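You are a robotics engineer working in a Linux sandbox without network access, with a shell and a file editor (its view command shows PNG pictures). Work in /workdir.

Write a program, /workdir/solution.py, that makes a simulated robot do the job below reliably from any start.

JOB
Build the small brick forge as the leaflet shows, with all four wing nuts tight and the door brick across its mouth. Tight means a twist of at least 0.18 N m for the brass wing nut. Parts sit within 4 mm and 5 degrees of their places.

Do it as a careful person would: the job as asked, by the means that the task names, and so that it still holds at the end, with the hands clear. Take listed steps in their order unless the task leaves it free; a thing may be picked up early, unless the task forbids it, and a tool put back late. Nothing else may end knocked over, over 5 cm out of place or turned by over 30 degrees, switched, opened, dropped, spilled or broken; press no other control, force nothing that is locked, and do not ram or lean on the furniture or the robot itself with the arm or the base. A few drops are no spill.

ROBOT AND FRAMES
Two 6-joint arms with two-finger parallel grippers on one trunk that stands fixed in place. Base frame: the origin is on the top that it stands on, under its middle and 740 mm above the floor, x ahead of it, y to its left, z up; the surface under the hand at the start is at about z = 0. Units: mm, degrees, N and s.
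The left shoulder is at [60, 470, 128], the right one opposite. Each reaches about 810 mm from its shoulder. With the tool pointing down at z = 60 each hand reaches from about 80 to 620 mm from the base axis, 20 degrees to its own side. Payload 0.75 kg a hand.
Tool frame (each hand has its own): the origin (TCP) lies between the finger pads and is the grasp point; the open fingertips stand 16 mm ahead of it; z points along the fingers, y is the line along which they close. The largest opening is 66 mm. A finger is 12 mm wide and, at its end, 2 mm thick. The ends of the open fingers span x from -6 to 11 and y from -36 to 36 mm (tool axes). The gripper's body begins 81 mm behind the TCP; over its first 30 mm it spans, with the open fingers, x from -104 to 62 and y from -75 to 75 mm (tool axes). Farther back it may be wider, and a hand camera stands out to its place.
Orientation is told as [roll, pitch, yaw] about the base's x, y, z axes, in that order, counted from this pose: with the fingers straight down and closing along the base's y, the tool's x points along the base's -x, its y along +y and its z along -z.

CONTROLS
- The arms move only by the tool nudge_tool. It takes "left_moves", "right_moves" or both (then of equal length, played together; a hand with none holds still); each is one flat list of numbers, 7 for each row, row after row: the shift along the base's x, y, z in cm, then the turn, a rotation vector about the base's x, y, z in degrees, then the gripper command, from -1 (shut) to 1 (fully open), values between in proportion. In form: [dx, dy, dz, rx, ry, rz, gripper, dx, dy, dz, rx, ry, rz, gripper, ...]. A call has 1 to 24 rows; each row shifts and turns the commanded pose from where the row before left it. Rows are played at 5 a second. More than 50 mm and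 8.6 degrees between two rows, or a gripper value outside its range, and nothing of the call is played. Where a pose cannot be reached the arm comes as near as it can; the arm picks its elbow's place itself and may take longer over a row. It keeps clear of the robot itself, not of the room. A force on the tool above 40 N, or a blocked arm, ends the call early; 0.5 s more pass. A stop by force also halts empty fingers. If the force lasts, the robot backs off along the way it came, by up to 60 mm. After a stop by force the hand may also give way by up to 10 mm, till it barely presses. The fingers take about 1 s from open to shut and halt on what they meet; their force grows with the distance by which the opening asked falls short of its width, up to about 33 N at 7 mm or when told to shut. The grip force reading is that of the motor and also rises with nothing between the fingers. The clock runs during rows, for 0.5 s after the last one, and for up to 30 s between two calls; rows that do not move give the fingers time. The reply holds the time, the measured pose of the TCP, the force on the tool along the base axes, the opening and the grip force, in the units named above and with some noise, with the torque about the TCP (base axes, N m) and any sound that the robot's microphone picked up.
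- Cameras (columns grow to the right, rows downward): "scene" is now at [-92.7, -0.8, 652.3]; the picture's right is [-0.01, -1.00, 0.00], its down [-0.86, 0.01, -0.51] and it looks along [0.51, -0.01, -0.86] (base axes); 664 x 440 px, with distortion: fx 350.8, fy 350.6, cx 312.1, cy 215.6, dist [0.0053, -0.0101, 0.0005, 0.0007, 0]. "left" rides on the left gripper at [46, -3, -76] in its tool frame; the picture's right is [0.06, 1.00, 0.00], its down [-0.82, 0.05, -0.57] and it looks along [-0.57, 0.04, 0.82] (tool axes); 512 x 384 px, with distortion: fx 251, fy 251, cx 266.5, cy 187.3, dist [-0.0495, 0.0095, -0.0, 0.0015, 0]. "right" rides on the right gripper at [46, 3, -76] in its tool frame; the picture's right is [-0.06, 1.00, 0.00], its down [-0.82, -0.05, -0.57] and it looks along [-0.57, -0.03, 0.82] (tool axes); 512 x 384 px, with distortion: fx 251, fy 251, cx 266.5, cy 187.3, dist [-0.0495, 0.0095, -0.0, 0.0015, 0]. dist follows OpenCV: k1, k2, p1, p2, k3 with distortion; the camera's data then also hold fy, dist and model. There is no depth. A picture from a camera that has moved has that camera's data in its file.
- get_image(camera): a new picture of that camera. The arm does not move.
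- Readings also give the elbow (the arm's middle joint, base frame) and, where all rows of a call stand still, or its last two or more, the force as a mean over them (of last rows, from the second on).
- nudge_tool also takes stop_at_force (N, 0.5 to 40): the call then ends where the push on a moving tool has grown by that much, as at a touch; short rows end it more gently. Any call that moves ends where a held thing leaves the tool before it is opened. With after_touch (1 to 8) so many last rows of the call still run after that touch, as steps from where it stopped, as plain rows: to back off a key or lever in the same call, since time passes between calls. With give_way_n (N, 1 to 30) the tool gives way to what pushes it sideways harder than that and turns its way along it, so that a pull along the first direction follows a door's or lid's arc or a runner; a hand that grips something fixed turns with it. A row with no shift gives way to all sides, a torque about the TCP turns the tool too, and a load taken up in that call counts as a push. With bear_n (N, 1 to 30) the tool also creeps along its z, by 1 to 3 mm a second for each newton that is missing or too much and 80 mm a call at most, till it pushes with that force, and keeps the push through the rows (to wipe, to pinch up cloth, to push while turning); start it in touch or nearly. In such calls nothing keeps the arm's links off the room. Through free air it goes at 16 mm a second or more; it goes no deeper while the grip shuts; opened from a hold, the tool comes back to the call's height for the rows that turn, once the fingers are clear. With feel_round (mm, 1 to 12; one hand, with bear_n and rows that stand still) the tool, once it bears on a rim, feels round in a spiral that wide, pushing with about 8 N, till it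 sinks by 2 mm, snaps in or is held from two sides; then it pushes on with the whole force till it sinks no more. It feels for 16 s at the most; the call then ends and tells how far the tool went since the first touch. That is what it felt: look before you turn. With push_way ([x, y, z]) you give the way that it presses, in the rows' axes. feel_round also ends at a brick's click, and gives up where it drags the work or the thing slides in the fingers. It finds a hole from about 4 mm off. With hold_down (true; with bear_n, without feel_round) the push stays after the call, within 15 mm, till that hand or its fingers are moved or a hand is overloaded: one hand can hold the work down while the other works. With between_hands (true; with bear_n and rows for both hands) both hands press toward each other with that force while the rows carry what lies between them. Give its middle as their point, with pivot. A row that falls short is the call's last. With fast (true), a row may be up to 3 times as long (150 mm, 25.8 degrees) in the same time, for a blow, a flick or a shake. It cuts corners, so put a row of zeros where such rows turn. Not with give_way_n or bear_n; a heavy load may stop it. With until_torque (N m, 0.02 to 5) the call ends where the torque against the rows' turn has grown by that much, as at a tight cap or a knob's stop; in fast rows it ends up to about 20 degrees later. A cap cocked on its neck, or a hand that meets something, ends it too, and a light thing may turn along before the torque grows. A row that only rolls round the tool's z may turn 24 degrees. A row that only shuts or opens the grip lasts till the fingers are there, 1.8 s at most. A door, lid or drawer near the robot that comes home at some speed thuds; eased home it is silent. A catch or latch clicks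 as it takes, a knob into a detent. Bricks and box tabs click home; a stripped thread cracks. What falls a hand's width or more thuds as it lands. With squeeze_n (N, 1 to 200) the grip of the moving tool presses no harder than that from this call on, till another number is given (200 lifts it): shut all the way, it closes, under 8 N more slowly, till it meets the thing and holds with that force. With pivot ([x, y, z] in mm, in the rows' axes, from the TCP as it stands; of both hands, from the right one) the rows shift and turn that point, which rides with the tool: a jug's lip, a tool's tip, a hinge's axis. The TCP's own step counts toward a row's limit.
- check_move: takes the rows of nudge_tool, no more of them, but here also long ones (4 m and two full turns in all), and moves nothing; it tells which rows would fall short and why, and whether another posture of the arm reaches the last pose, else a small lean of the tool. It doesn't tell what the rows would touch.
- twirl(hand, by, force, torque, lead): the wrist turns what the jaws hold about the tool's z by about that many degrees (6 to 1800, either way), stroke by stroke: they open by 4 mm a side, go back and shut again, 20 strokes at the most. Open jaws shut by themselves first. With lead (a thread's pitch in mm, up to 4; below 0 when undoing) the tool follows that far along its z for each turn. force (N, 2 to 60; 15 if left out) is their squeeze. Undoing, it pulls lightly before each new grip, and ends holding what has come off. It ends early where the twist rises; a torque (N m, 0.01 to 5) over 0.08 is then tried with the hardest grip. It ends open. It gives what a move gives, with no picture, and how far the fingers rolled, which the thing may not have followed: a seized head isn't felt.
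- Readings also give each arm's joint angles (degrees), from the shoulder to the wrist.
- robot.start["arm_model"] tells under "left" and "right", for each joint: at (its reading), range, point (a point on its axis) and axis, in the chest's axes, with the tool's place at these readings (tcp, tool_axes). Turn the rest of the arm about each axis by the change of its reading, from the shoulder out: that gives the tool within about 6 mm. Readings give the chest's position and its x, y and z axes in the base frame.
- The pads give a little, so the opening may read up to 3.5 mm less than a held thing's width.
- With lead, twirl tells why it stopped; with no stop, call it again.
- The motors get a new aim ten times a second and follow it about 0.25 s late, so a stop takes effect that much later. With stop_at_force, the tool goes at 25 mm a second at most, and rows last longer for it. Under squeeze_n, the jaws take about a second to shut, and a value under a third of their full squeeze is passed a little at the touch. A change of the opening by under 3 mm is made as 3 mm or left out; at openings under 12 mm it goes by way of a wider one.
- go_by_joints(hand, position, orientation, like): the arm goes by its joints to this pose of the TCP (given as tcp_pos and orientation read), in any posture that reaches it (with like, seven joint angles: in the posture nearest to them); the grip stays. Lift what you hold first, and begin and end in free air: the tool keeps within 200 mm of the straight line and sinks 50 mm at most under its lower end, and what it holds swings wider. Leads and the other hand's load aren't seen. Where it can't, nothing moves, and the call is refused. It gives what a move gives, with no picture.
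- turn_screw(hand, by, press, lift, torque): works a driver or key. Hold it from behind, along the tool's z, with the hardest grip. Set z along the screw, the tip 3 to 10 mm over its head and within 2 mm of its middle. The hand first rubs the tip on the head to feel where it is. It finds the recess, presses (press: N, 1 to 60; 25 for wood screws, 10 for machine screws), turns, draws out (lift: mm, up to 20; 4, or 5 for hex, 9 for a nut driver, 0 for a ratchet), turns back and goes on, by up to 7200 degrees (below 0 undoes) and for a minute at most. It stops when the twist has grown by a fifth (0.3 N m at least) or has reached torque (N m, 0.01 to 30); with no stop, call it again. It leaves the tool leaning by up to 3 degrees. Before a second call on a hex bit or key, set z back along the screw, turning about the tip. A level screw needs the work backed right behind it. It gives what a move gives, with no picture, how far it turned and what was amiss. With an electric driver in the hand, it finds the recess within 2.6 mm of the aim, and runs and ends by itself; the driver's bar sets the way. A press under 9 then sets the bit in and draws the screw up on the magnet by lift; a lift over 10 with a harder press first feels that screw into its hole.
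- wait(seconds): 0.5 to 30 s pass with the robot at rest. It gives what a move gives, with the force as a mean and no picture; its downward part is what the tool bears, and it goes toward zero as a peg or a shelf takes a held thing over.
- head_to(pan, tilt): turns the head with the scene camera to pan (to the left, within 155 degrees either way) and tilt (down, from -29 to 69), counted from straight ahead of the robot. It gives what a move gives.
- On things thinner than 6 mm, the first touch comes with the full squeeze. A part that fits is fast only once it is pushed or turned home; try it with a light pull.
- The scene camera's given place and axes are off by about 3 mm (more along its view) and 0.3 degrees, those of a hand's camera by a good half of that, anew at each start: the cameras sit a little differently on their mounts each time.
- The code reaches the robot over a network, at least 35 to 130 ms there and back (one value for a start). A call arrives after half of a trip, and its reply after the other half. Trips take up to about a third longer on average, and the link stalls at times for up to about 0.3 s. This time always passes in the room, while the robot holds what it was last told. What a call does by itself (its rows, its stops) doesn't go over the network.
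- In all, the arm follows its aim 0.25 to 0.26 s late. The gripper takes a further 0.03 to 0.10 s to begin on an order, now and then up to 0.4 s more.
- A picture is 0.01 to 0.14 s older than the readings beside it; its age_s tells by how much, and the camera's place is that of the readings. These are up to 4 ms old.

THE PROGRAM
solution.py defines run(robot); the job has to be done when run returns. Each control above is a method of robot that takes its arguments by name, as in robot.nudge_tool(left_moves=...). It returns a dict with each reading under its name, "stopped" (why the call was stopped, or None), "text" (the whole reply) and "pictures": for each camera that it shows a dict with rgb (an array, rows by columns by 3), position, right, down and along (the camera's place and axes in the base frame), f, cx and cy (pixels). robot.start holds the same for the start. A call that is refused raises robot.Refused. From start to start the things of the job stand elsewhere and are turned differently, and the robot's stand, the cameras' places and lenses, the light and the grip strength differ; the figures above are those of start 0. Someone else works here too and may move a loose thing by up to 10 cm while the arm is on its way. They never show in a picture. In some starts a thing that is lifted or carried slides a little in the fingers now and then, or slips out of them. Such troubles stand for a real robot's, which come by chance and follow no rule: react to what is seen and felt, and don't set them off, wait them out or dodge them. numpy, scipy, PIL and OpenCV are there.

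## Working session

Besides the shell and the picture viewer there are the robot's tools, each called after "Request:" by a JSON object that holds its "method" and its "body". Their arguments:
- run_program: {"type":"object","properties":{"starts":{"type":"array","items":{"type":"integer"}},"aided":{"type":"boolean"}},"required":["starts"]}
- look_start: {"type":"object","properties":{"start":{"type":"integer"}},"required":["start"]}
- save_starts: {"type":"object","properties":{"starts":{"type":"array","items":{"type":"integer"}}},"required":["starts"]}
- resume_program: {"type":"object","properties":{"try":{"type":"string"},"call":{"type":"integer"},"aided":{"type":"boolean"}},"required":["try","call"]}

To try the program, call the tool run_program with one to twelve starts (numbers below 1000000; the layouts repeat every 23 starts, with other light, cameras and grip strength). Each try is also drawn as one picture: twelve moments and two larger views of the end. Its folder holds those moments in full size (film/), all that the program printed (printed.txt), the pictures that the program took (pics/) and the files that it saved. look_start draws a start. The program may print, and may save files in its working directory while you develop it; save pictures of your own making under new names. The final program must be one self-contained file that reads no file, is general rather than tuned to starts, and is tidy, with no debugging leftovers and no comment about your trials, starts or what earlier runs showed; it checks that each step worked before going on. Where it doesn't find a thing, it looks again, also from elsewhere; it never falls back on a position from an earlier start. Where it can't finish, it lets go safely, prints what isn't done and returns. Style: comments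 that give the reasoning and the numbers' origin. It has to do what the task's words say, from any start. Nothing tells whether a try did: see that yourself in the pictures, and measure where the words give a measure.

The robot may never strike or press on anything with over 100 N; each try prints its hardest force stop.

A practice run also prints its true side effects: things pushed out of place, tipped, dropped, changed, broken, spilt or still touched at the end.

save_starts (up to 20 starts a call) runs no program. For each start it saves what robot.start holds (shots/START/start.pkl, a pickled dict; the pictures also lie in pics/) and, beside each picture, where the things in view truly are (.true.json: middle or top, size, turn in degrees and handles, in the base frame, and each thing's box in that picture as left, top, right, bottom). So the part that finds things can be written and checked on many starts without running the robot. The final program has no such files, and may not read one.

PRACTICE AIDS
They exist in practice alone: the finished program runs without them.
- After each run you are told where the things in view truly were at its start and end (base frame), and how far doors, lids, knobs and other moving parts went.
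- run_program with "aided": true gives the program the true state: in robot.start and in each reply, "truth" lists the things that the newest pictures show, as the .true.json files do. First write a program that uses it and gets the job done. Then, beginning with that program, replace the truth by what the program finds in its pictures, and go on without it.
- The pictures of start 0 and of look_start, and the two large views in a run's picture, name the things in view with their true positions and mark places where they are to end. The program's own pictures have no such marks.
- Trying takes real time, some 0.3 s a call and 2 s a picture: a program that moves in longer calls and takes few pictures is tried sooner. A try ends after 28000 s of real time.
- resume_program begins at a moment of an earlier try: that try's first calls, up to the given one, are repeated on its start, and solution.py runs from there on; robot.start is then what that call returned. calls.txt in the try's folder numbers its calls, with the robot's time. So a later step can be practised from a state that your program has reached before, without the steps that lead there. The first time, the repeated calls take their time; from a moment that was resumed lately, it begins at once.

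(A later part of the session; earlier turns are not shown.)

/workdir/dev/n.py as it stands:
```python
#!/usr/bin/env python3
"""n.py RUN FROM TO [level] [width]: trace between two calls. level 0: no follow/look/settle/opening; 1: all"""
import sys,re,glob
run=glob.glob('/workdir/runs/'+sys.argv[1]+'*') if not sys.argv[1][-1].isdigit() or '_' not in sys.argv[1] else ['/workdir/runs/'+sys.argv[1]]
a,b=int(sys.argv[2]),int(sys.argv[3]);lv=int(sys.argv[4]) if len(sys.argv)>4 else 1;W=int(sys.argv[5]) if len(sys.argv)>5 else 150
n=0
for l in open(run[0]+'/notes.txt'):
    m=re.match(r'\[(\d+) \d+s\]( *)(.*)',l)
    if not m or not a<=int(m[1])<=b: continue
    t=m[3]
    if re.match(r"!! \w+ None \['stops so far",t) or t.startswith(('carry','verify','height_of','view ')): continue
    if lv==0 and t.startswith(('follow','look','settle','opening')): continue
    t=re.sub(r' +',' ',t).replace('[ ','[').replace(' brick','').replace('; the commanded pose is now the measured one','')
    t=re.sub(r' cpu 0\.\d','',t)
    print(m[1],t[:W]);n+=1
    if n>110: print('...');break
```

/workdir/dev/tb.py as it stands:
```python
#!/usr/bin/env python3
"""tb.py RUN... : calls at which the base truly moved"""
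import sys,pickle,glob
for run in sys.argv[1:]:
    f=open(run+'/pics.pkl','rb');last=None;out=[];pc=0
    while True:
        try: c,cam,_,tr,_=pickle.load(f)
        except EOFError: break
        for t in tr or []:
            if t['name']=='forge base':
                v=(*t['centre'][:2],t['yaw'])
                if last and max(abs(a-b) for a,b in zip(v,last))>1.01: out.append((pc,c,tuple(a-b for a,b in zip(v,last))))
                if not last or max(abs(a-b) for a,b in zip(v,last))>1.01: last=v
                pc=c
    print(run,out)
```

Request:
{"method": "run_program", "body": {"starts": [161,168,170,171,173,175,177,178,179,180,181,182], "aided": true}}

```text
start 161: the program ran to its end; ended at 1827 s after 954 calls; force stops 0; side effects: none; picture: runs/036_start161/film.png
truly, at the start (base frame, mm): forge base middle [196.0, -31.0, 74.0], turned -88.0 degrees; wall brick middle [240.0, 113.0, 16.0], turned -97.0 degrees; wall brick middle [260.0, 189.0, 16.0], turned -88.0 degrees; wall brick middle [319.0, 255.0, 16.0], turned -85.0 degrees; wall brick middle [265.0, 444.0, 16.0], turned -4.0 degrees; short brick middle [526.0, 230.0, 16.0], turned -132.0 degrees; roof brick middle [180.0, -246.0, 16.0], turned -89.0 degrees; clamp strap middle [234.0, -445.0, 15.0], turned 32.0 degrees; short brick middle [391.0, -128.0, 16.0], turned 66.0 degrees; roof brick middle [320.0, -291.0, 16.0], turned -85.0 degrees; clamp strap middle [264.0, -493.0, 15.0], turned 32.0 degrees; burner brick middle [429.0, -271.0, 28.0], turned -82.0 degrees; gas burner middle [202.0, 317.0, 74.0], turned -74.0 degrees; door brick middle [359.0, 24.0, 37.0], turned -97.0 degrees; brass wing nut middle [248.0, -334.0, 5.0], turned 109.0 degrees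; brass wing nut middle [519.0, -554.0, 5.0], turned 168.0 degrees
truly, at the end (base frame, mm): forge base middle [196.0, -31.0, 74.0], turned -88.0 degrees; wall brick middle [215.0, 29.0, 54.0], turned -87.0 degrees; wall brick middle [220.0, -90.0, 54.0], turned 92.0 degrees; wall brick middle [215.0, 29.0, 86.0], turned -88.0 degrees; wall brick middle [219.0, -88.0, 86.0], turned 92.0 degrees; roof brick middle [268.0, -27.0, 118.0], turned -88.0 degrees; clamp strap middle [268.0, -27.0, 136.0], turned -87.0 degrees; roof brick middle [167.0, -33.0, 118.0], turned -88.0 degrees; clamp strap middle [167.0, -33.0, 136.0], turned -88.0 degrees; burner brick middle [217.0, -30.0, 130.0], turned 93.0 degrees; gas burner middle [217.0, -31.0, 181.0], turned -95.0 degrees; door brick middle [119.0, -35.0, 79.0], turned 92.0 degrees; brass wing nut middle [266.0, 31.0, 148.0], turned 132.0 degrees; brass wing nut middle [169.0, -91.0, 148.0], turned -143.0 degrees; brass wing nut middle [164.0, 27.0, 148.0], turned -175.0 degrees; brass wing nut middle [271.0, -87.0, 148.0], turned 172.0 degrees
Stopped: gave up on the door brick: no way to bring the door brick to its place.
Not done: door brick.
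calls 954 time 1827.4 cpu 304 done 16 troubles 26 MB 354

start 168: the program ran to its end; ended at 1739 s after 961 calls; force stops 0; side effects: none; picture: runs/036_start168/film.png
truly, at the start (base frame, mm): forge base middle [313.0, 26.0, 74.0], turned -89.0 degrees; wall brick middle [142.0, 12.0, 16.0], turned -14.0 degrees; wall brick middle [230.0, 191.0, 16.0], turned -67.0 degrees; wall brick middle [192.0, 329.0, 16.0], turned -92.0 degrees; wall brick middle [333.0, 492.0, 16.0], turned -172.0 degrees; short brick middle [362.0, 203.0, 16.0], turned 124.0 degrees; roof brick middle [200.0, -189.0, 16.0], turned 95.0 degrees; clamp strap middle [351.0, -349.0, 15.0], turned -7.0 degrees; short brick middle [614.0, 332.0, 16.0], turned -113.0 degrees; roof brick middle [377.0, -223.0, 16.0], turned -42.0 degrees; clamp strap middle [344.0, -404.0, 15.0], turned -7.0 degrees; burner brick middle [532.0, -426.0, 28.0], turned 176.0 degrees; gas burner middle [468.0, 154.0, 74.0], turned -21.0 degrees; door brick middle [484.0, 250.0, 37.0], turned 172.0 degrees; brass wing nut middle [184.0, -388.0, 5.0], turned 139.0 degrees; brass wing nut middle [392.0, -458.0, 5.0], turned 173.0 degrees
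truly, at the end (base frame, mm): forge base middle [313.0, 26.0, 74.0], turned -89.0 degrees; wall brick middle [335.0, -33.0, 54.0], turned -89.0 degrees; wall brick middle [332.0, 87.0, 54.0], turned -89.0 degrees; wall brick middle [332.0, 85.0, 86.0], turned 91.0 degrees; wall brick middle [336.0, -32.0, 86.0], turned -89.0 degrees; roof brick middle [283.0, 25.0, 118.0], turned -89.0 degrees; clamp strap middle [385.0, 27.0, 136.0], turned 91.0 degrees; roof brick middle [384.0, 27.0, 118.0], turned 91.0 degrees; clamp strap middle [283.0, 25.0, 136.0], turned 91.0 degrees; burner brick middle [333.0, 28.0, 145.0], turned 91.0 degrees; gas burner middle [468.0, 154.0, 74.0], turned -21.0 degrees; door brick middle [484.0, 250.0, 37.0], turned 172.0 degrees; brass wing nut middle [386.0, -32.0, 148.0], turned 111.0 degrees; brass wing nut middle [284.0, -33.0, 148.0], turned -163.0 degrees; brass wing nut middle [282.0, 85.0, 148.0], turned -47.0 degrees; brass wing nut middle [384.0, 86.0, 148.0], turned 145.0 degrees
Stopped: gave up on the burner brick: no way to bring the burner brick to its place.
Not done: burner brick, burner, door brick.
calls 961 time 1738.8 cpu 186 done 14 troubles 24 MB 405

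start 170: the program ran to its end; ended at 1628 s after 948 calls; force stops 0; side effects: none; picture: runs/036_start170/film.png
truly, at the start (base frame, mm): forge base middle [314.0, -90.0, 74.0], turned -90.0 degrees; wall brick middle [608.0, 188.0, 16.0], turned 97.0 degrees; wall brick middle [132.0, 60.0, 16.0], turned -91.0 degrees; wall brick middle [365.0, 210.0, 16.0], turned -81.0 degrees; wall brick middle [144.0, 163.0, 16.0], turned -104.0 degrees; short brick middle [501.0, -123.0, 16.0], turned -166.0 degrees; roof brick middle [95.0, -237.0, 16.0], turned -16.0 degrees; clamp strap middle [326.0, -453.0, 15.0], turned -13.0 degrees; short brick middle [295.0, 79.0, 16.0], turned -147.0 degrees; roof brick middle [239.0, -284.0, 16.0], turned -88.0 degrees; clamp strap middle [313.0, -508.0, 15.0], turned -13.0 degrees; burner brick middle [397.0, -305.0, 28.0], turned -90.0 degrees; gas burner middle [142.0, 362.0, 74.0], turned -157.0 degrees; door brick middle [442.0, 78.0, 37.0], turned -115.0 degrees; brass wing nut middle [515.0, -272.0, 5.0], turned -11.0 degrees; brass wing nut middle [380.0, -609.0, 5.0], turned 134.0 degrees
truly, at the end (base frame, mm): forge base middle [313.0, -90.0, 74.0], turned -90.0 degrees; wall brick middle [336.0, -150.0, 86.0], turned 90.0 degrees; wall brick middle [334.0, -32.0, 54.0], turned 90.0 degrees; wall brick middle [335.0, -150.0, 54.0], turned 90.0 degrees; wall brick middle [335.0, -31.0, 86.0], turned -90.0 degrees; roof brick middle [283.0, -91.0, 118.0], turned -90.0 degrees; clamp strap middle [386.0, -89.0, 136.0], turned -90.0 degrees; roof brick middle [386.0, -90.0, 118.0], turned -90.0 degrees; clamp strap middle [285.0, -90.0, 136.0], turned -90.0 degrees; burner brick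 middle [334.0, -90.0, 130.0], turned 90.0 degrees; gas burner middle [334.0, -90.0, 181.0], turned 14.0 degrees; door brick middle [240.0, -91.0, 75.0], turned -91.0 degrees; brass wing nut middle [386.0, -31.0, 148.0], turned 114.0 degrees; brass wing nut middle [284.0, -149.0, 148.0], turned -165.0 degrees; brass wing nut middle [284.0, -31.0, 148.0], turned 169.0 degrees; brass wing nut middle [386.0, -149.0, 148.0], turned -172.0 degrees
The forge is built and its wing nuts are tight.
calls 948 time 1628.1 cpu 123 done 17 troubles 4 MB 354

start 171: the program ran to its end; ended at 506 s after 316 calls; force stops 0; side effects: none; picture: runs/036_start171/film.png
truly, at the start (base frame, mm): forge base middle [325.0, 9.0, 74.0], turned -90.0 degrees; wall brick middle [515.0, 279.0, 16.0], turned 93.0 degrees; wall brick middle [294.0, 190.0, 16.0], turned -76.0 degrees; wall brick middle [166.0, 308.0, 16.0], turned -106.0 degrees; wall brick middle [235.0, 451.0, 16.0], turned -22.0 degrees; short brick middle [93.0, 59.0, 16.0], turned 108.0 degrees; roof brick middle [67.0, -112.0, 16.0], turned 164.0 degrees; clamp strap middle [361.0, -323.0, 15.0], turned 3.0 degrees; short brick middle [559.0, 378.0, 16.0], turned 160.0 degrees; roof brick middle [246.0, -203.0, 16.0], turned -93.0 degrees; clamp strap middle [364.0, -379.0, 15.0], turned 3.0 degrees; burner brick middle [450.0, -159.0, 28.0], turned 158.0 degrees; gas burner middle [466.0, 484.0, 74.0], turned -61.0 degrees; door brick middle [505.0, 180.0, 37.0], turned -68.0 degrees; brass wing nut middle [661.0, -257.0, 5.0], turned 26.0 degrees; brass wing nut middle [510.0, -250.0, 5.0], turned -43.0 degrees
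truly, at the end (base frame, mm): forge base middle [325.0, 9.0, 74.0], turned -90.0 degrees; wall brick middle [346.0, -49.0, 54.0], turned -90.0 degrees; wall brick middle [346.0, 69.0, 54.0], turned -90.0 degrees; wall brick middle [347.0, 67.0, 86.0], turned 90.0 degrees; wall brick middle [346.0, -50.0, 86.0], turned 90.0 degrees; short brick middle [404.0, 8.0, 54.0], turned 90.0 degrees; roof brick middle [67.0, -112.0, 16.0], turned 164.0 degrees; clamp strap middle [361.0, -323.0, 15.0], turned 3.0 degrees; short brick middle [404.0, 9.0, 86.0], turned -90.0 degrees; roof brick middle [539.0, 12.0, 16.0], turned -89.0 degrees; clamp strap middle [364.0, -379.0, 15.0], turned 3.0 degrees; burner brick middle [450.0, -159.0, 28.0], turned 158.0 degrees; gas burner middle [466.0, 484.0, 74.0], turned -61.0 degrees; door brick middle [505.0, 180.0, 37.0], turned -68.0 degrees; brass wing nut middle [661.0, -257.0, 5.0], turned 26.0 degrees; brass wing nut middle [510.0, -250.0, 5.0], turned -43.0 degrees
Stopped: gave up on the roof brick: no way to bring the roof brick to its place.
Not done: roof brick, roof brick, strap, strap, wing nut, wing nut, wing nut, wing nut, burner brick, burner, door brick.
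calls 316 time 505.7 cpu 79 done 6 troubles 24 MB 354

start 173: the program ran to its end; ended at 830 s after 499 calls; force stops 0; side effects: none; picture: runs/036_start173/film.png
truly, at the start (base frame, mm): forge base middle [323.0, -132.0, 74.0], turned -85.0 degrees; wall brick middle [184.0, 40.0, 16.0], turned -84.0 degrees; wall brick middle [251.0, 122.0, 16.0], turned -79.0 degrees; wall brick middle [77.0, 234.0, 16.0], turned 31.0 degrees; wall brick middle [182.0, 309.0, 16.0], turned 171.0 degrees; short brick middle [385.0, 58.0, 16.0], turned -85.0 degrees; roof brick middle [316.0, -292.0, 16.0], turned -180.0 degrees; clamp strap middle [301.0, -387.0, 15.0], turned 9.0 degrees; short brick middle [627.0, 214.0, 16.0], turned -62.0 degrees; roof brick middle [135.0, -161.0, 16.0], turned -69.0 degrees; clamp strap middle [310.0, -442.0, 15.0], turned 9.0 degrees; burner brick middle [440.0, -430.0, 28.0], turned 96.0 degrees; gas burner middle [359.0, 368.0, 74.0], turned 23.0 degrees; door brick middle [504.0, 18.0, 37.0], turned -60.0 degrees; brass wing nut middle [489.0, -189.0, 5.0], turned 100.0 degrees; brass wing nut middle [231.0, -545.0, 5.0], turned -156.0 degrees
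truly, at the end (base frame, mm): forge base middle [323.0, -132.0, 74.0], turned -85.0 degrees; wall brick middle [338.0, -72.0, 54.0], turned -84.0 degrees; wall brick middle [351.0, -189.0, 54.0], turned -85.0 degrees; wall brick middle [338.0, -73.0, 86.0], turned -84.0 degrees; wall brick middle [349.0, -190.0, 86.0], turned 95.0 degrees; short brick middle [402.0, -126.0, 54.0], turned 96.0 degrees; roof brick middle [394.0, -127.0, 118.0], turned 95.0 degrees; clamp strap middle [404.0, -117.0, 144.0], turned 95.0 degrees; short brick middle [402.0, -124.0, 86.0], turned 96.0 degrees; roof brick middle [293.0, -135.0, 118.0], turned -85.0 degrees; clamp strap middle [310.0, -442.0, 15.0], turned 9.0 degrees; burner brick middle [440.0, -430.0, 28.0], turned 96.0 degrees; gas burner middle [359.0, 368.0, 74.0], turned 23.0 degrees; door brick middle [504.0, 18.0, 37.0], turned -60.0 degrees; brass wing nut middle [129.0, -307.0, 6.0], turned -120.0 degrees; brass wing nut middle [231.0, -545.0, 5.0], turned -156.0 degrees
Stopped: gave up on the strap: no way to bring the strap to its place.
Not done: strap, strap, wing nut, wing nut, wing nut, wing nut, burner brick, burner, door brick.
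calls 499 time 830.3 cpu 127 done 8 troubles 25 MB 354

start 175: the program ran to its end; ended at 1928 s after 1103 calls; force stops 0; side effects: none; picture: runs/036_start175/film.png
truly, at the start (base frame, mm): forge base middle [342.0, 23.0, 74.0], turned -88.0 degrees; wall brick middle [336.0, 157.0, 16.0], turned -89.0 degrees; wall brick middle [256.0, 259.0, 16.0], turned -102.0 degrees; wall brick middle [599.0, 340.0, 16.0], turned -124.0 degrees; wall brick middle [217.0, 351.0, 16.0], turned 108.0 degrees; short brick middle [486.0, 202.0, 16.0], turned 97.0 degrees; roof brick middle [146.0, -129.0, 16.0], turned -79.0 degrees; clamp strap middle [354.0, -332.0, 15.0], turned 7.0 degrees; short brick middle [288.0, 509.0, 16.0], turned -8.0 degrees; roof brick middle [541.0, -305.0, 16.0], turned -106.0 degrees; clamp strap middle [361.0, -388.0, 15.0], turned 7.0 degrees; burner brick middle [322.0, -198.0, 28.0], turned -143.0 degrees; gas burner middle [515.0, 497.0, 74.0], turned 132.0 degrees; door brick middle [514.0, 57.0, 37.0], turned -96.0 degrees; brass wing nut middle [384.0, -480.0, 5.0], turned -138.0 degrees; brass wing nut middle [44.0, -270.0, 5.0], turned -81.0 degrees
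truly, at the end (base frame, mm): forge base middle [357.0, 42.0, 74.0], turned -78.0 degrees; wall brick middle [391.0, -12.0, 54.0], turned -78.0 degrees; wall brick middle [365.0, 105.0, 54.0], turned 102.0 degrees; wall brick middle [389.0, -10.0, 86.0], turned -77.0 degrees; wall brick middle [364.0, 105.0, 86.0], turned 102.0 degrees; roof brick middle [427.0, 58.0, 118.0], turned -78.0 degrees; clamp strap middle [428.0, 59.0, 136.0], turned -77.0 degrees; roof brick middle [328.0, 35.0, 118.0], turned -78.0 degrees; clamp strap middle [327.0, 35.0, 136.0], turned 102.0 degrees; burner brick middle [378.0, 47.0, 130.0], turned 102.0 degrees; gas burner middle [377.0, 47.0, 181.0], turned 104.0 degrees; door brick middle [284.0, 26.0, 75.0], turned 102.0 degrees; brass wing nut middle [341.0, -22.0, 148.0], turned -109.0 degrees; brass wing nut middle [315.0, 93.0, 148.0], turned -31.0 degrees; brass wing nut middle [415.0, 115.0, 148.0], turned -21.0 degrees; brass wing nut middle [440.0, 0.0, 148.0], turned 126.0 degrees
The forge is built and its wing nuts are tight.
calls 1103 time 1927.8 cpu 151 done 17 troubles 3 MB 354

start 177: the program ran to its end; ended at 1797 s after 1020 calls; force stops 1, the hardest at 40 N; side effects: none; picture: runs/036_start177/film.png
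truly, at the start (base frame, mm): forge base middle [304.0, -133.0, 74.0], turned -89.0 degrees; wall brick middle [98.0, -141.0, 16.0], turned -166.0 degrees; wall brick middle [486.0, -18.0, 16.0], turned -168.0 degrees; wall brick middle [206.0, 168.0, 16.0], turned -89.0 degrees; wall brick middle [214.0, 283.0, 16.0], turned -96.0 degrees; short brick middle [506.0, 297.0, 16.0], turned 73.0 degrees; roof brick middle [303.0, -342.0, 16.0], turned 101.0 degrees; clamp strap middle [290.0, -465.0, 15.0], turned -7.0 degrees; short brick middle [418.0, 430.0, 16.0], turned 166.0 degrees; roof brick middle [491.0, -255.0, 16.0], turned 105.0 degrees; clamp strap middle [283.0, -521.0, 15.0], turned -7.0 degrees; burner brick middle [468.0, -477.0, 28.0], turned 134.0 degrees; gas burner middle [340.0, 316.0, 74.0], turned -5.0 degrees; door brick middle [486.0, 191.0, 37.0], turned 170.0 degrees; brass wing nut middle [108.0, -281.0, 5.0], turned 39.0 degrees; brass wing nut middle [217.0, -300.0, 5.0], turned 13.0 degrees
truly, at the end (base frame, mm): forge base middle [304.0, -133.0, 74.0], turned -89.0 degrees; wall brick middle [327.0, -192.0, 54.0], turned -90.0 degrees; wall brick middle [324.0, -75.0, 54.0], turned -89.0 degrees; wall brick middle [324.0, -74.0, 86.0], turned -89.0 degrees; wall brick middle [326.0, -192.0, 86.0], turned -89.0 degrees; roof brick middle [274.0, -133.0, 118.0], turned -89.0 degrees; clamp strap middle [376.0, -133.0, 136.0], turned 91.0 degrees; roof brick middle [375.0, -133.0, 118.0], turned -89.0 degrees; clamp strap middle [274.0, -134.0, 136.0], turned -89.0 degrees; burner brick middle [325.0, -133.0, 130.0], turned 91.0 degrees; gas burner middle [324.0, -134.0, 181.0], turned 31.0 degrees; door brick middle [231.0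, -134.0, 75.0], turned 91.0 degrees; brass wing nut middle [274.0, -74.0, 148.0], turned 18.0 degrees; brass wing nut middle [275.0, -192.0, 148.0], turned -176.0 degrees; brass wing nut middle [376.0, -73.0, 148.0], turned -171.0 degrees; brass wing nut middle [377.0, -191.0, 148.0], turned 168.0 degrees
The forge is built and its wing nuts are tight.
calls 1020 time 1797.1 cpu 177 done 17 troubles 1 MB 354

start 178: the program ran to its end; ended at 1875 s after 1041 calls; force stops 0; side effects: none; picture: runs/036_start178/film.png
truly, at the start (base frame, mm): forge base middle [311.0, -64.0, 74.0], turned -90.0 degrees; wall brick middle [129.0, 74.0, 16.0], turned -28.0 degrees; wall brick middle [240.0, 164.0, 16.0], turned 16.0 degrees; wall brick middle [351.0, 382.0, 16.0], turned -2.0 degrees; wall brick middle [216.0, 373.0, 16.0], turned -55.0 degrees; short brick middle [339.0, 188.0, 16.0], turned -128.0 degrees; roof brick middle [83.0, -134.0, 16.0], turned -123.0 degrees; clamp strap middle [291.0, -433.0, 15.0], turned 10.0 degrees; short brick middle [557.0, 236.0, 16.0], turned 139.0 degrees; roof brick middle [257.0, -290.0, 16.0], turned 63.0 degrees; clamp strap middle [301.0, -488.0, 15.0], turned 10.0 degrees; burner brick middle [435.0, -371.0, 28.0], turned 88.0 degrees; gas burner middle [447.0, 243.0, 74.0], turned -74.0 degrees; door brick middle [462.0, 120.0, 37.0], turned -42.0 degrees; brass wing nut middle [514.0, -328.0, 5.0], turned 86.0 degrees; brass wing nut middle [507.0, -107.0, 5.0], turned -69.0 degrees
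truly, at the end (base frame, mm): forge base middle [300.0, -49.0, 74.0], turned -104.0 degrees; wall brick middle [308.0, -111.0, 54.0], turned -104.0 degrees; wall brick middle [334.0, 4.0, 54.0], turned 76.0 degrees; wall brick middle [335.0, 3.0, 86.0], turned 76.0 degrees; wall brick middle [307.0, -111.0, 86.0], turned 76.0 degrees; roof brick middle [272.0, -42.0, 118.0], turned 76.0 degrees; clamp strap middle [371.0, -67.0, 136.0], turned 76.0 degrees; roof brick middle [370.0, -67.0, 118.0], turned 76.0 degrees; clamp strap middle [271.0, -42.0, 136.0], turned 76.0 degrees; burner brick middle [321.0, -55.0, 130.0], turned -104.0 degrees; gas burner middle [320.0, -54.0, 181.0], turned 50.0 degrees; door brick middle [229.0, -34.0, 75.0], turned 77.0 degrees; brass wing nut middle [285.0, 15.0, 148.0], turned -12.0 degrees; brass wing nut middle [384.0, -9.0, 148.0], turned 173.0 degrees; brass wing nut middle [357.0, -124.0, 148.0], turned -26.0 degrees; brass wing nut middle [257.0, -100.0, 148.0], turned 15.0 degrees
The forge is built and its wing nuts are tight.
calls 1041 time 1875.1 cpu 157 done 17 troubles 3 MB 354

start 179: the program ran to its end; ended at 1709 s after 1006 calls; force stops 2, the hardest at 40 N; side effects: none; picture: runs/036_start179/film.png
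truly, at the start (base frame, mm): forge base middle [309.0, -113.0, 74.0], turned -86.0 degrees; wall brick middle [178.0, 50.0, 16.0], turned -84.0 degrees; wall brick middle [426.0, 95.0, 16.0], turned -89.0 degrees; wall brick middle [269.0, 195.0, 16.0], turned -82.0 degrees; wall brick middle [338.0, 344.0, 16.0], turned -15.0 degrees; short brick middle [150.0, 311.0, 16.0], turned 66.0 degrees; roof brick middle [109.0, -131.0, 16.0], turned 71.0 degrees; clamp strap middle [277.0, -494.0, 15.0], turned 11.0 degrees; short brick middle [526.0, 327.0, 16.0], turned -13.0 degrees; roof brick middle [538.0, -415.0, 16.0], turned -109.0 degrees; clamp strap middle [288.0, -549.0, 15.0], turned 11.0 degrees; burner brick middle [333.0, -328.0, 28.0], turned 107.0 degrees; gas burner middle [465.0, 13.0, 74.0], turned -86.0 degrees; door brick middle [494.0, -123.0, 37.0], turned -49.0 degrees; brass wing nut middle [294.0, -652.0, 5.0], turned -32.0 degrees; brass wing nut middle [416.0, -320.0, 5.0], turned -170.0 degrees
truly, at the end (base frame, mm): forge base middle [308.0, -162.0, 74.0], turned -74.0 degrees; wall brick middle [344.0, -213.0, 54.0], turned 106.0 degrees; wall brick middle [312.0, -100.0, 54.0], turned 107.0 degrees; wall brick middle [312.0, -100.0, 86.0], turned -74.0 degrees; wall brick middle [346.0, -213.0, 86.0], turned 106.0 degrees; short brick middle [386.0, -140.0, 86.0], turned -74.0 degrees; roof brick middle [379.0, -142.0, 118.0], turned -74.0 degrees; clamp strap middle [378.0, -141.0, 136.0], turned 106.0 degrees; short brick middle [384.0, -139.0, 54.0], turned 106.0 degrees; roof brick middle [280.0, -170.0, 118.0], turned 106.0 degrees; clamp strap middle [280.0, -169.0, 136.0], turned -74.0 degrees; burner brick middle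 [334.0, -334.0, 28.0], turned 106.0 degrees; gas burner middle [465.0, 12.0, 74.0], turned -87.0 degrees; door brick middle [494.0, -123.0, 37.0], turned -49.0 degrees; brass wing nut middle [296.0, -227.0, 152.0], turned 66.0 degrees; brass wing nut middle [362.0, -86.0, 148.0], turned 149.0 degrees
Stopped: gave up on the wing nut: the wing nut is not where it was seen.
Not done: wing nut, burner brick, burner, door brick.
calls 1006 time 1709.5 cpu 195 done 13 troubles 23 MB 425

start 180: the program ran to its end; ended at 1666 s after 978 calls; force stops 0; side effects: none; picture: runs/036_start180/film.png
truly, at the start (base frame, mm): forge base middle [320.0, -114.0, 74.0], turned -91.0 degrees; wall brick middle [311.0, 52.0, 16.0], turned -87.0 degrees; wall brick middle [227.0, 132.0, 16.0], turned -76.0 degrees; wall brick middle [150.0, 214.0, 16.0], turned 99.0 degrees; wall brick middle [293.0, 300.0, 16.0], turned -74.0 degrees; short brick middle [398.0, 457.0, 16.0], turned -155.0 degrees; roof brick middle [153.0, -240.0, 16.0], turned -81.0 degrees; clamp strap middle [256.0, -443.0, 15.0], turned 14.0 degrees; short brick middle [511.0, -8.0, 16.0], turned 82.0 degrees; roof brick middle [359.0, -316.0, 16.0], turned -109.0 degrees; clamp strap middle [270.0, -497.0, 15.0], turned 14.0 degrees; burner brick middle [507.0, -276.0, 28.0], turned -110.0 degrees; gas burner middle [402.0, 138.0, 74.0], turned -168.0 degrees; door brick middle [571.0, 230.0, 37.0], turned -138.0 degrees; brass wing nut middle [428.0, -573.0, 5.0], turned -148.0 degrees; brass wing nut middle [606.0, -353.0, 5.0], turned -89.0 degrees
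truly, at the end (base frame, mm): forge base middle [320.0, -114.0, 74.0], turned -91.0 degrees; wall brick middle [341.0, -56.0, 54.0], turned -91.0 degrees; wall brick middle [340.0, -173.0, 54.0], turned 89.0 degrees; wall brick middle [342.0, -55.0, 86.0], turned -90.0 degrees; wall brick middle [340.0, -174.0, 86.0], turned -90.0 degrees; roof brick middle [289.0, -114.0, 118.0], turned -91.0 degrees; clamp strap middle [391.0, -115.0, 136.0], turned 89.0 degrees; roof brick middle [392.0, -116.0, 118.0], turned 90.0 degrees; clamp strap middle [290.0, -113.0, 136.0], turned 89.0 degrees; burner brick middle [341.0, -114.0, 130.0], turned -90.0 degrees; gas burner middle [341.0, -113.0, 181.0], turned 101.0 degrees; door brick middle [247.0, -114.0, 75.0], turned -91.0 degrees; brass wing nut middle [290.0, -173.0, 148.0], turned 15.0 degrees; brass wing nut middle [393.0, -56.0, 148.0], turned 19.0 degrees; brass wing nut middle [392.0, -174.0, 148.0], turned 7.0 degrees; brass wing nut middle [291.0, -55.0, 148.0], turned -159.0 degrees
The forge is built and its wing nuts are tight.
calls 978 time 1666.2 cpu 146 done 17 troubles 0 MB 354

start 181: the program ran to its end; ended at 1783 s after 1037 calls; force stops 0; side effects: none; picture: runs/036_start181/film.png
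truly, at the start (base frame, mm): forge base middle [313.0, -90.0, 74.0], turned -90.0 degrees; wall brick middle [116.0, -2.0, 16.0], turned -176.0 degrees; wall brick middle [294.0, 181.0, 16.0], turned -70.0 degrees; wall brick middle [373.0, 85.0, 16.0], turned -90.0 degrees; wall brick middle [346.0, 423.0, 16.0], turned -115.0 degrees; short brick middle [489.0, -50.0, 16.0], turned -155.0 degrees; roof brick middle [48.0, -172.0, 16.0], turned 143.0 degrees; clamp strap middle [371.0, -445.0, 15.0], turned 2.0 degrees; short brick middle [197.0, 73.0, 16.0], turned 70.0 degrees; roof brick middle [320.0, -294.0, 16.0], turned 96.0 degrees; clamp strap middle [372.0, -501.0, 15.0], turned 2.0 degrees; burner brick middle [447.0, -317.0, 28.0], turned -179.0 degrees; gas burner middle [480.0, 215.0, 74.0], turned 63.0 degrees; door brick middle [563.0, 251.0, 37.0], turned 66.0 degrees; brass wing nut middle [244.0, -435.0, 5.0], turned 156.0 degrees; brass wing nut middle [243.0, -286.0, 5.0], turned -34.0 degrees
truly, at the end (base frame, mm): forge base middle [314.0, -90.0, 74.0], turned -90.0 degrees; wall brick middle [334.0, -150.0, 54.0], turned 90.0 degrees; wall brick middle [335.0, -31.0, 54.0], turned -90.0 degrees; wall brick middle [334.0, -31.0, 86.0], turned 90.0 degrees; wall brick middle [335.0, -150.0, 86.0], turned 90.0 degrees; roof brick middle [284.0, -90.0, 118.0], turned -90.0 degrees; clamp strap middle [385.0, -90.0, 136.0], turned -90.0 degrees; roof brick middle [386.0, -91.0, 118.0], turned -90.0 degrees; clamp strap middle [285.0, -89.0, 136.0], turned 90.0 degrees; burner brick middle [335.0, -90.0, 130.0], turned -90.0 degrees; gas burner middle [335.0, -90.0, 181.0], turned 69.0 degrees; door brick middle [240.0, -90.0, 75.0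], turned 90.0 degrees; brass wing nut middle [284.0, -31.0, 148.0], turned -44.0 degrees; brass wing nut middle [284.0, -149.0, 148.0], turned 19.0 degrees; brass wing nut middle [386.0, -31.0, 148.0], turned 103.0 degrees; brass wing nut middle [386.0, -149.0, 148.0], turned 6.0 degrees
The forge is built and its wing nuts are tight.
calls 1037 time 1782.5 cpu 161 done 17 troubles 3 MB 354

start 182: the program ran to its end; ended at 1758 s after 988 calls; force stops 2, the hardest at 40 N; side effects: none; picture: runs/036_start182/film.png
truly, at the start (base frame, mm): forge base middle [308.0, -95.0, 74.0], turned -84.0 degrees; wall brick middle [264.0, 62.0, 16.0], turned -93.0 degrees; wall brick middle [100.0, -119.0, 16.0], turned 40.0 degrees; wall brick middle [303.0, 171.0, 16.0], turned 79.0 degrees; wall brick middle [271.0, 290.0, 16.0], turned 48.0 degrees; short brick middle [112.0, 112.0, 16.0], turned 152.0 degrees; roof brick middle [86.0, -279.0, 16.0], turned -43.0 degrees; clamp strap middle [262.0, -429.0, 15.0], turned 2.0 degrees; short brick middle [500.0, -178.0, 16.0], turned -118.0 degrees; roof brick middle [247.0, -309.0, 16.0], turned -66.0 degrees; clamp strap middle [263.0, -485.0, 15.0], turned 2.0 degrees; burner brick middle [380.0, -303.0, 28.0], turned -91.0 degrees; gas burner middle [636.0, 250.0, 74.0], turned 131.0 degrees; door brick middle [654.0, 177.0, 37.0], turned -180.0 degrees; brass wing nut middle [443.0, -373.0, 5.0], turned -160.0 degrees; brass wing nut middle [609.0, -343.0, 5.0], turned -88.0 degrees
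truly, at the end (base frame, mm): forge base middle [308.0, -95.0, 74.0], turned -84.0 degrees; wall brick middle [323.0, -35.0, 86.0], turned -84.0 degrees; wall brick middle [335.0, -151.0, 54.0], turned 96.0 degrees; wall brick middle [323.0, -35.0, 54.0], turned -84.0 degrees; wall brick middle [335.0, -152.0, 86.0], turned 96.0 degrees; roof brick middle [279.0, -98.0, 118.0], turned 96.0 degrees; clamp strap middle [380.0, -89.0, 136.0], turned 96.0 degrees; roof brick middle [380.0, -88.0, 118.0], turned -84.0 degrees; clamp strap middle [279.0, -99.0, 136.0], turned -84.0 degrees; burner brick middle [330.0, -94.0, 130.0], turned -84.0 degrees; gas burner middle [329.0, -95.0, 181.0], turned 1.0 degrees; door brick middle [236.0, -102.0, 75.0], turned -84.0 degrees; brass wing nut middle [374.0, -29.0, 148.0], turned 102.0 degrees; brass wing nut middle [285.0, -157.0, 148.0], turned -38.0 degrees; brass wing nut middle [273.0, -40.0, 148.0], turned 21.0 degrees; brass wing nut middle [386.0, -147.0, 148.0], turned 13.0 degrees
The forge is built and its wing nuts are tight.
calls 988 time 1757.7 cpu 184 done 17 troubles 4 MB 361
```

```bash
cd /workdir; for s in 161 168 170 171 173 175 177 178 179 181 182; do echo == $s; grep -E "TROUBLE|INJECT|FALLEN|FORGE MOVED|limit at" runs/036_start$s/notes.txt | cut -c1-230 | uniq -f2 | head -16; done
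```

```text
== 161
[92 170s]         TROUBLE the short brick is not where it was
[151 267s]       TROUBLE the left arm was stopped: stopped in row 4 (left hand): the held thing left the tool; the commanded pose is now the measured one
[872 1575s]       INJECT late drop door brick@[104.6 -28.8  64.7]/92
[874 1578s]       TROUBLE injected drop
[889 1617s]       FALLEN 3 True door brick@[105.9 -31.   45. ]/92 23.494239819564264 [([119.0, -35.0, 79.0], 92.0, 24)] cpu 26.1
[890 1617s]   TROUBLE no way to bring the door brick to its place
[953 1816s]   TROUBLE gave up on the door brick: no way to bring the door brick to its place
== 168
[850 1523s]       INJECT late drop burner brick@[336.4  35.  189.5]/-89
[852 1527s]       TROUBLE injected drop
[868 1568s]       FALLEN 3 True burner brick@[330.3  33.6 148.9]/-87 33.36021628832538 [([329.0, 29.0, 148.0], 92.0, 32)] cpu 24.5
[881 1618s]       TROUBLE the fingers closed to 52.7 mm on the burner brick
[894 1645s]           FALLEN 3 True burner brick@[333.   32.4 146.4]/-89 53.546274520287916 [([333.0, 28.0, 145.0], 91.0, 54)] cpu 25.6
[894 1645s]         TROUBLE the burner brick has shifted on the forge
[904 1684s]   TROUBLE no way to bring the burner brick to its place
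[961 1739s]   TROUBLE gave up on the burner brick: no way to bring the burner brick to its place
== 170
[149 271s]       INJECT late drop wall brick@[344.4 -40.6 181.5]/180
[151 273s]       TROUBLE injected drop
[155 277s]       TROUBLE the wall brick sits badly in the fingers
[269 470s]     TROUBLE the right arm was stopped: stopped in row 5 (right hand): the held thing left the tool; the commanded pose is now the measured one
[892 1536s]       TROUBLE the left arm was stopped: out of reach
== 171
[235 391s]       INJECT late drop roof brick@[406.4  19.8 179.7]/-90
[237 395s]       TROUBLE injected drop
[251 426s]       FALLEN 3 True roof brick@[538.   17.3  15.7]/-89 2.3556921435732967 [([539.0, 12.0, 16.0], -89.0, 0)] cpu 20.6
[252 426s]   TROUBLE no way to bring the roof brick to its place
[315 500s]   TROUBLE gave up on the roof brick: no way to bring the roof brick to its place
== 173
[157 293s]         TROUBLE the short brick is not where it was
[419 720s]       INJECT late drop strap@[ 405.5 -113.7  166.8]/96
[421 723s]       TROUBLE injected drop
[434 747s]       FALLEN 3 True strap@[ 405.5 -114.1  144.7]/95 38.39404474504839 [([404.0, -117.0, 144.0], 95.0, 40)] cpu 17.5
[435 747s]   TROUBLE no way to bring the strap to its place
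[498 826s]   TROUBLE gave up on the strap: no way to bring the strap to its place
== 175
[504 868s]       TROUBLE the right arm was stopped: out of reach
[664 1169s]       FORGE MOVED [13.3  5.3] [1.0, 1.0, 0.79, 0.86, 0.68, 0.15]
[680 1192s]     TROUBLE the right arm does not reach that far
[691 1209s]       FORGE MOVED [11.3  4. ] [1.0, 0.68, 0.81, 0.65, 0.21]
[711 1237s]     TROUBLE the right arm does not reach that far
[731 1260s]       FORGE MOVED [1.3 0.8] [0.69, 0.63, 0.76, 0.91, 0.73, 0.76, 0.98, 0.89, 0.46, 0.73]
== 177
[209 382s]       TROUBLE the right arm was stopped: stopped in row 12 (right hand): the held thing left the tool; the commanded pose is now the measured one
[224 417s]       FALLEN 3 True wall brick@[127.4 -12.3  13.9]/73 1.1161490410949277 [([327.0, -192.0, 54.0], -89.0, 0), ([324.0, -75.0, 54.0], -89.0, 0), ([324.0, -74.0, 86.0], -89.0, 0), ([121.0, -7.0, 16.0], 163.0, 180)] cpu 22.
[565 993s]         !! nudge_tool stopped in row 1 (right hand): the force on the tool passed its limit at 40 N (the readings are from after the stop); the commanded pose is now the measured one ['stops so far: 1, the hardest at 40
[1001 1769s]       FORGE MOVED [1.3 0.1] [1.0, 0.83, 0.64, 0.81, 0.5, 0.91, 0.36]
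== 178
[46 90s]       FORGE MOVED [2.1 0.2] [0.88]
[76 142s]       FORGE MOVED [0.6 0. ] [0.58, 0.95]
[311 553s]       TROUBLE the roof brick sits 25.9 mm and 1.5 degrees off
[438 743s]       TROUBLE no clear path for the right arm
[443 756s]       FORGE MOVED [1.7 0.1] [0.62, 0.9, 0.9, 0.62, 0.56]
[498 868s]       TROUBLE the forge is not where it was
[503 878s]       FORGE MOVED [15.8 12.8] [0.9, 0.48, 0.61, 0.85, 0.88, 0.35, 0.92, 0.97, 1.0, 0.99]
== 179
[37 92s]       TROUBLE the fingers met something over the wall brick
[285 521s]       TROUBLE the right arm was stopped: stopped in row 12 (right hand): the held thing left the tool; the commanded pose is now the measured one
[900 1600s]       FORGE MOVED [6.2 3.9] [0.81, 0.89, 0.14]
[902 1600s]       TROUBLE the wing nut does not show on its rod
[906 1605s]         !! nudge_tool stopped in row 3 (right hand): the force on the tool passed its limit at 40 N (the readings are from after the stop); the commanded pose is now the measured one ['stops so far: 1, the hardest at 4
[906 1605s]       TROUBLE the right arm was stopped: stopped in row 3 (right hand): the force on the tool passed its limit at 40 N (the readings are from after the stop); the commanded pose is now the measured one
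[910 1608s]         !! nudge_tool stopped in row 5 (right hand): the force on the tool passed its limit at 40 N (the readings are from after the stop); the commanded pose is now the measured one ['stops so far: 2, the hardest at 4
[910 1608s]       TROUBLE the right arm was stopped: stopped in row 5 (right hand): the force on the tool passed its limit at 40 N (the readings are from after the stop); the commanded pose is now the measured one
[924 1645s]     TROUBLE the wing nut is not where it was seen
[1004 1702s]   TROUBLE gave up on the wing nut: the wing nut is not where it was seen
== 181
[63 126s]       TROUBLE the wall brick sits badly in the fingers
[209 374s]       TROUBLE the left arm was stopped: stopped in row 7 (left hand): the held thing left the tool; the commanded pose is now the measured one
[994 1709s]       TROUBLE the left arm was stopped: stopped in row 15 (left hand): the held thing left the tool; the commanded pose is now the measured one
== 182
[29 59s]         TROUBLE the wall brick is not where it was
[946 1665s]         !! nudge_tool stopped in row 9 (left hand): the force on the tool passed its limit at 40 N (the readings are from after the stop); the commanded pose is now the measured one ['stops so far: 1, the hardest at 40
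[946 1665s]       TROUBLE the left arm was stopped: stopped in row 9 (left hand): the force on the tool passed its limit at 40 N (the readings are from after the stop); the commanded pose is now the measured one
[949 1675s]         !! nudge_tool stopped in row 5 (left hand): the force on the tool passed its limit at 40 N (the readings are from after the stop); the commanded pose is now the measured one ['stops so far: 2, the hardest at 40
[949 1675s]       TROUBLE the left arm was stopped: stopped in row 5 (left hand): the force on the tool passed its limit at 40 N (the readings are from after the stop); the commanded pose is now the measured one
```

```bash
cd /workdir; for s in 175 178 179; do echo == $s; python3 dev/tb.py runs/036_start$s; done; python3 dev/n.py 036_start179 855 915 9 230
```

```text
== 175
runs/036_start175 [(658, 664, (7.0, 10.0, 6.0)), (685, 691, (6.0, 8.0, 4.0)), (722, 731, (2.0, 1.0, 0.0))]
== 178
runs/036_start178 [(445, 462, (-12.0, 15.0, -13.0))]
== 179
runs/036_start179 [(881, 900, (1.0, -17.0, 4.0)), (909, 913, (0.0, -16.0, 4.0)), (913, 917, (-2.0, -16.0, 4.0))]
855 look scene base:0.96 burner:0.98 roof b:0.92 roof b:0.97 strap:0.94 strap:0.97 wall b:0.58 wall b:0.84 wall b:0.93 door b:0.96 wall b:0.96 short :0.73 short :1.00
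855 inspect wing nut@[449.8 -410.8 3.2]/169
856 follow 2 42 lag [-0.2 -2. -0. ] at [453.5 -433. 75.6] q3 104 F [1.3, -0.5, 3.6] w 65.8
857 look right corr [-0.1 0. -0.4] 0.0 base:0.63 door b:0.94 wall b:0.85 wall b:0.81 burner:0.79 roof b:0.90 roof b:0.79 short :0.74 wall b:0.83
857 found [('wing nut@[446.5 -413.9 -0. ]/-11', 0.97)]
858 look scene base:0.96 burner:0.99 roof b:0.91 roof b:0.97 strap:0.94 strap:0.97 wall b:0.60 wall b:0.84 wall b:0.93 door b:1.00 wall b:0.96 short :0.73 short :1.00
858 route [0.0,Stop(right <[446.5 -413.9 24. ] y79 t180> o53 d0),Goal(<[281.9 -174.5 139. ] y49 t0> True),Stop(right <[281.9 -174.5 163. ] y139 t180> o42 d0)] cpu 1.0
858 grasp wing nut@[446.5 -413.9 -0. ]/-11 Stop(right <[446.5 -413.9 24. ] y79 t180> o53 d0)
860 follow 1 42 lag [0.9 3.2 -0.6] at [445.6 -417.1 74.6] q3 106 F [7.1, 1.2, -2.7] w 52.8
861 look right corr [0.4 0. 0. ] 0.1 burner:1.00 wing n:0.96(0.8,0.1)
862 follow 3 14 lag [-0.6 -1.6 0.8] at [447.8 -412.7 45.2] q3 108 F [0.0, 0.7, 3.1] w 52.8
863 look right corr [0. -0. -0.] 0.0 burner:0.96 wing n:0.98
864 follow 1 14 lag [-1.1 -0.2 -0.3] at [448.5 -414.1 34.3] q3 109 F [1.4, -0.4, 3.1] w 52.8
864 settle [-1.1 -0.2 -0.3 -0.2 0.2 0.3] -> [-1.15 -0.16 -0.33 -0.22 0.19 0.28] 0 calls
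865 follow 1 10 contact lag [0.2 0.3 0.1] at [447.2 -414.6 25.9] q3 109 F [1.7, 0.4, 3.3] w 52.8
866 settle [0.2 0.4 -1.9 0.2 -0.1 -0.7] -> [0.31 0.34 0.12 0.22 0.24 -0.08] 1 calls
867 opening (0,) 31.8 32.9
868 follow 3 14 lag [-0. 0.6 -0.2] at [446.9 -415.8 54.5] q3 107 F [0.4, 0.1, -5.8] w 31.8
869 look right corr [0. -0. 0.1] 0.0 burner:0.97 wing n*:0.98(0.4,1.1)
869 place Goal(<[281.9 -174.5 139. ] y49 t0> True) Stop(right <[281.9 -174.5 163. ] y139 t180> o42 d0)
870 follow 3 30 lag [0.1 1.2 0.2] at [282.1 -175.7 183.4] q3 96 F [1.6, 1.2, 3.6] w 31.8
871 look right corr [-0.7 0.1 0.2] 0.1 strap:0.98 base:0.86 roof b:0.83 short :0.89 wall b:0.87 roof b:0.45 burner:0.90 wall b:0.93 short :0.65 strap:0.50 wall b:0.75 wall b:0.17 wing n*:0.97(0.2,0.8)
871 start_thread right . 8.95920666155186
872 follow 1 12 lag [-1. 1.8 -1.3] at [283.1 -177. 175.8] q3 98 F [6.0, 8.6, 1.9] w 31.8
873 look right corr [-0.2 -0.1 0. ] 0.0 strap:0.91 roof b:0.85 base:0.85 short :0.87 wall b:0.73 roof b:0.36 burner:0.85 wall b:0.92 short :0.89 wall b:0.75 strap:0.43 wall b:0.33 wing n*:0.96
874 settle [-0.7 1.8 -1.6 0. -0.1 0. ] -> [0.1 -0.2 0.43 -0.13 -0.49 -0.15] 1 calls
875 follow 1 6 contact lag [0.9 0.1 -2.3] at [281.8 -174.6 169.4] q3 98 F [-5.6, -8.7, 6.4] w 31.8
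876 follow 6 20 contact lag [0.2 -0.6 -1.6] at [281.7 -174.5 169.2] q3 98 F [-2.7, -5.1, 4.4] w 31.8
877 follow 1 6 contact lag [-0.2 -0.9 6.8] at [281.5 -174.4 169.4] q3 98 F [4.3, 5.5, -14.1] w 31.8
879 follow 3 14 lag [1.7 -1.9 -0.9] at [277.7 -171.4 196.8] q3 93 F [0.7, 1.1, -4.9] w 41.8
879 screw_down wing nut@[281.9 -174.5 147. ]/4
880 follow 1 14 lag [-0.7 0. 1. ] at [282.7 -174.5 193. ] q3 94 F [3.8, 7.2, 1.7] w 41.8
881 look right corr [0.2 -0.2 -0.2] 0.1 base:0.75 burner:0.98 wing n:0.86 roof b:0.51 strap:0.97 roof b:1.00 strap:1.00 wall b:0.86 wall b:0.91 short :1.00 wing n:0.96(0.6,0.5)
881 height 7.31 wing nut@[281.8 -174.5 146.4]/4 [([309.0, -113.0, 74.0], -86.0), ([284.0, -174.0, 154.0], -176.0), ([378.0, -49.0, 148.0], 137.0)]
881 run_down right wing nut@[281.8 -174.5 146.4]/4 [[-0.61 -0.79 0. ]
884 roll -132 -> 89.2 tips [-49.7 -57.8 155.2] [-48.5 -61.1 153.4] lean 0.5 q3 99 tw 0.07 w 16.8 17.2
888 roll -129 -> 89.5 tips [-51.4 -57.7 152.6] [-49.5 -60.8 150.1] lean 0.4 q3 99 tw 0.05 w 17.2 16.4
892 roll -129 -> 89.9 tips [-51.4 -57.6 151.4] [-49. -60.4 149.5] lean 0.5 q3 99 tw 0.03 w 17.4 16.9
896 !! nudge_tool stopped in row 13 (right hand): the torque grew by the amount asked ['stopped in row 13 (right hand): the torque grew by the amount asked'] 
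896 roll -129 -> 72.0 STOP tips [-51.3 -55.5 153. ] [-48.1 -69.2 153.2] lean 0.8 q3 99 tw -0.01 w 17.3 17.1
899 follow 1 42 lag [5.6 3.8 21.5] at [276.2 -178.4 169.4] q3 97 F [-10.6, -13.4, -24.5] w 42.6
900 look right corr [-0.1 0.2 -0.2] 0.1 burner:0.90 roof b:0.20 strap:0.49 wing n:0.14
900 FORGE MOVED [6.2 3.9] [0.81, 0.89, 0.14]
901 look right corr [0. -0. 0.1] 0.0 burner:0.91 roof b:0.83 strap:0.89 wing n:0.28
902 look right corr [0. 0. 0.] 0.0 burner:0.90 roof b:0.83 strap:0.92 wing n:0.30
902 TROUBLE the wing nut does not show on its rod
902 recover
905 look scene roof b:0.72 burner:0.92 roof b:0.64 strap:0.75 wall b:0.20 wall b:0.52 strap:0.62 wall b:0.11 wall b:0.16 door b:0.94 short :0.40 short :0.50 base:0.48
905 seek wing nut
905 survey
906 !! nudge_tool stopped in row 3 (right hand): the force on the tool passed its limit at 40 N (the readings are from after the stop) ['stops so far: 1, the hardest at 40 N', 'stopped in row 3 (right hand): the force on the tool pass
906 TROUBLE the right arm was stopped: stopped in row 3 (right hand): the force on the tool passed its limit at 40 N (the readings are from after the stop)
906 recover
909 look scene base:0.45 roof b:0.66 burner:0.88 strap:0.73 roof b:0.61 wall b:0.11 wall b:0.56 strap:0.61 wall b:0.21 wall b:0.25 short :0.27 short :0.69
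909 seek wing nut
909 survey
910 !! nudge_tool stopped in row 5 (right hand): the force on the tool passed its limit at 40 N (the readings are from after the stop) ['stops so far: 2, the hardest at 40 N', 'stopped in row 5 (right hand): the force on the tool pass
910 TROUBLE the right arm was stopped: stopped in row 5 (right hand): the force on the tool passed its limit at 40 N (the readings are from after the stop)
910 recover
913 look scene base:0.18 burner:0.85 roof b:0.43 strap:0.39 roof b:0.40 wall b:0.35 strap:0.46 wall b:0.21 wall b:0.28 door b:1.00 wall b:0.15 short :0.33 short :0.69
913 seek wing nut
913 survey
915 follow 1 42 lag [5.4 -4.2 0.1] at [224.6 -535.8 269.9] q3 114 F [4.8, -1.3, 2.5] w 42.1
```

```bash
cd /workdir; cat dev/ov.py; python3 dev/ov.py 036_start179 881 900 905 913; sed -n '884,900p' runs/036_start179/calls.txt | cut -c1-400
```

```text
#!/usr/bin/env python3
"""ov.py RUN n n n ... -> tmp/a.png"""
import sys,cv2,numpy as np,glob
run=sys.argv[1];ims=[]
for n in sys.argv[2:]:
    tag='d' if n.endswith('d') else '';f=f'/workdir/runs/{run}/ov/{int(n.rstrip("d")):04d}{tag}.jpg';im=cv2.imread(f)
    im=cv2.resize(im,(640,480),interpolation=cv2.INTER_AREA) if len(sys.argv)>4 else cv2.resize(im,(768,576));cv2.putText(im,n,(4,16),0,0.6,(0,255,255));ims.append(im)
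c=3 if len(ims) not in (2,4) else 2
if len(ims)==1: c=1
while len(ims)%c: ims.append(ims[0]*0)
cv2.imwrite('/workdir/tmp/a.png',np.vstack([np.hstack(ims[i:i+c]) for i in range(0,len(ims),c)]))
884 1563.1 s nudge_tool
885 1564.2 s nudge_tool
886 1567.7 s go_by_joints
887 1568.9 s nudge_tool
888 1572.3 s nudge_tool
889 1573.4 s nudge_tool
890 1576.9 s go_by_joints
891 1578.1 s nudge_tool
892 1581.4 s nudge_tool
893 1582.6 s nudge_tool
894 1586.1 s go_by_joints
895 1587.2 s nudge_tool
896 1591.3 s nudge_tool
897 1592.5 s nudge_tool
898 1597.9 s nudge_tool
899 1599.5 s nudge_tool
900 1599.5 s get_image
```

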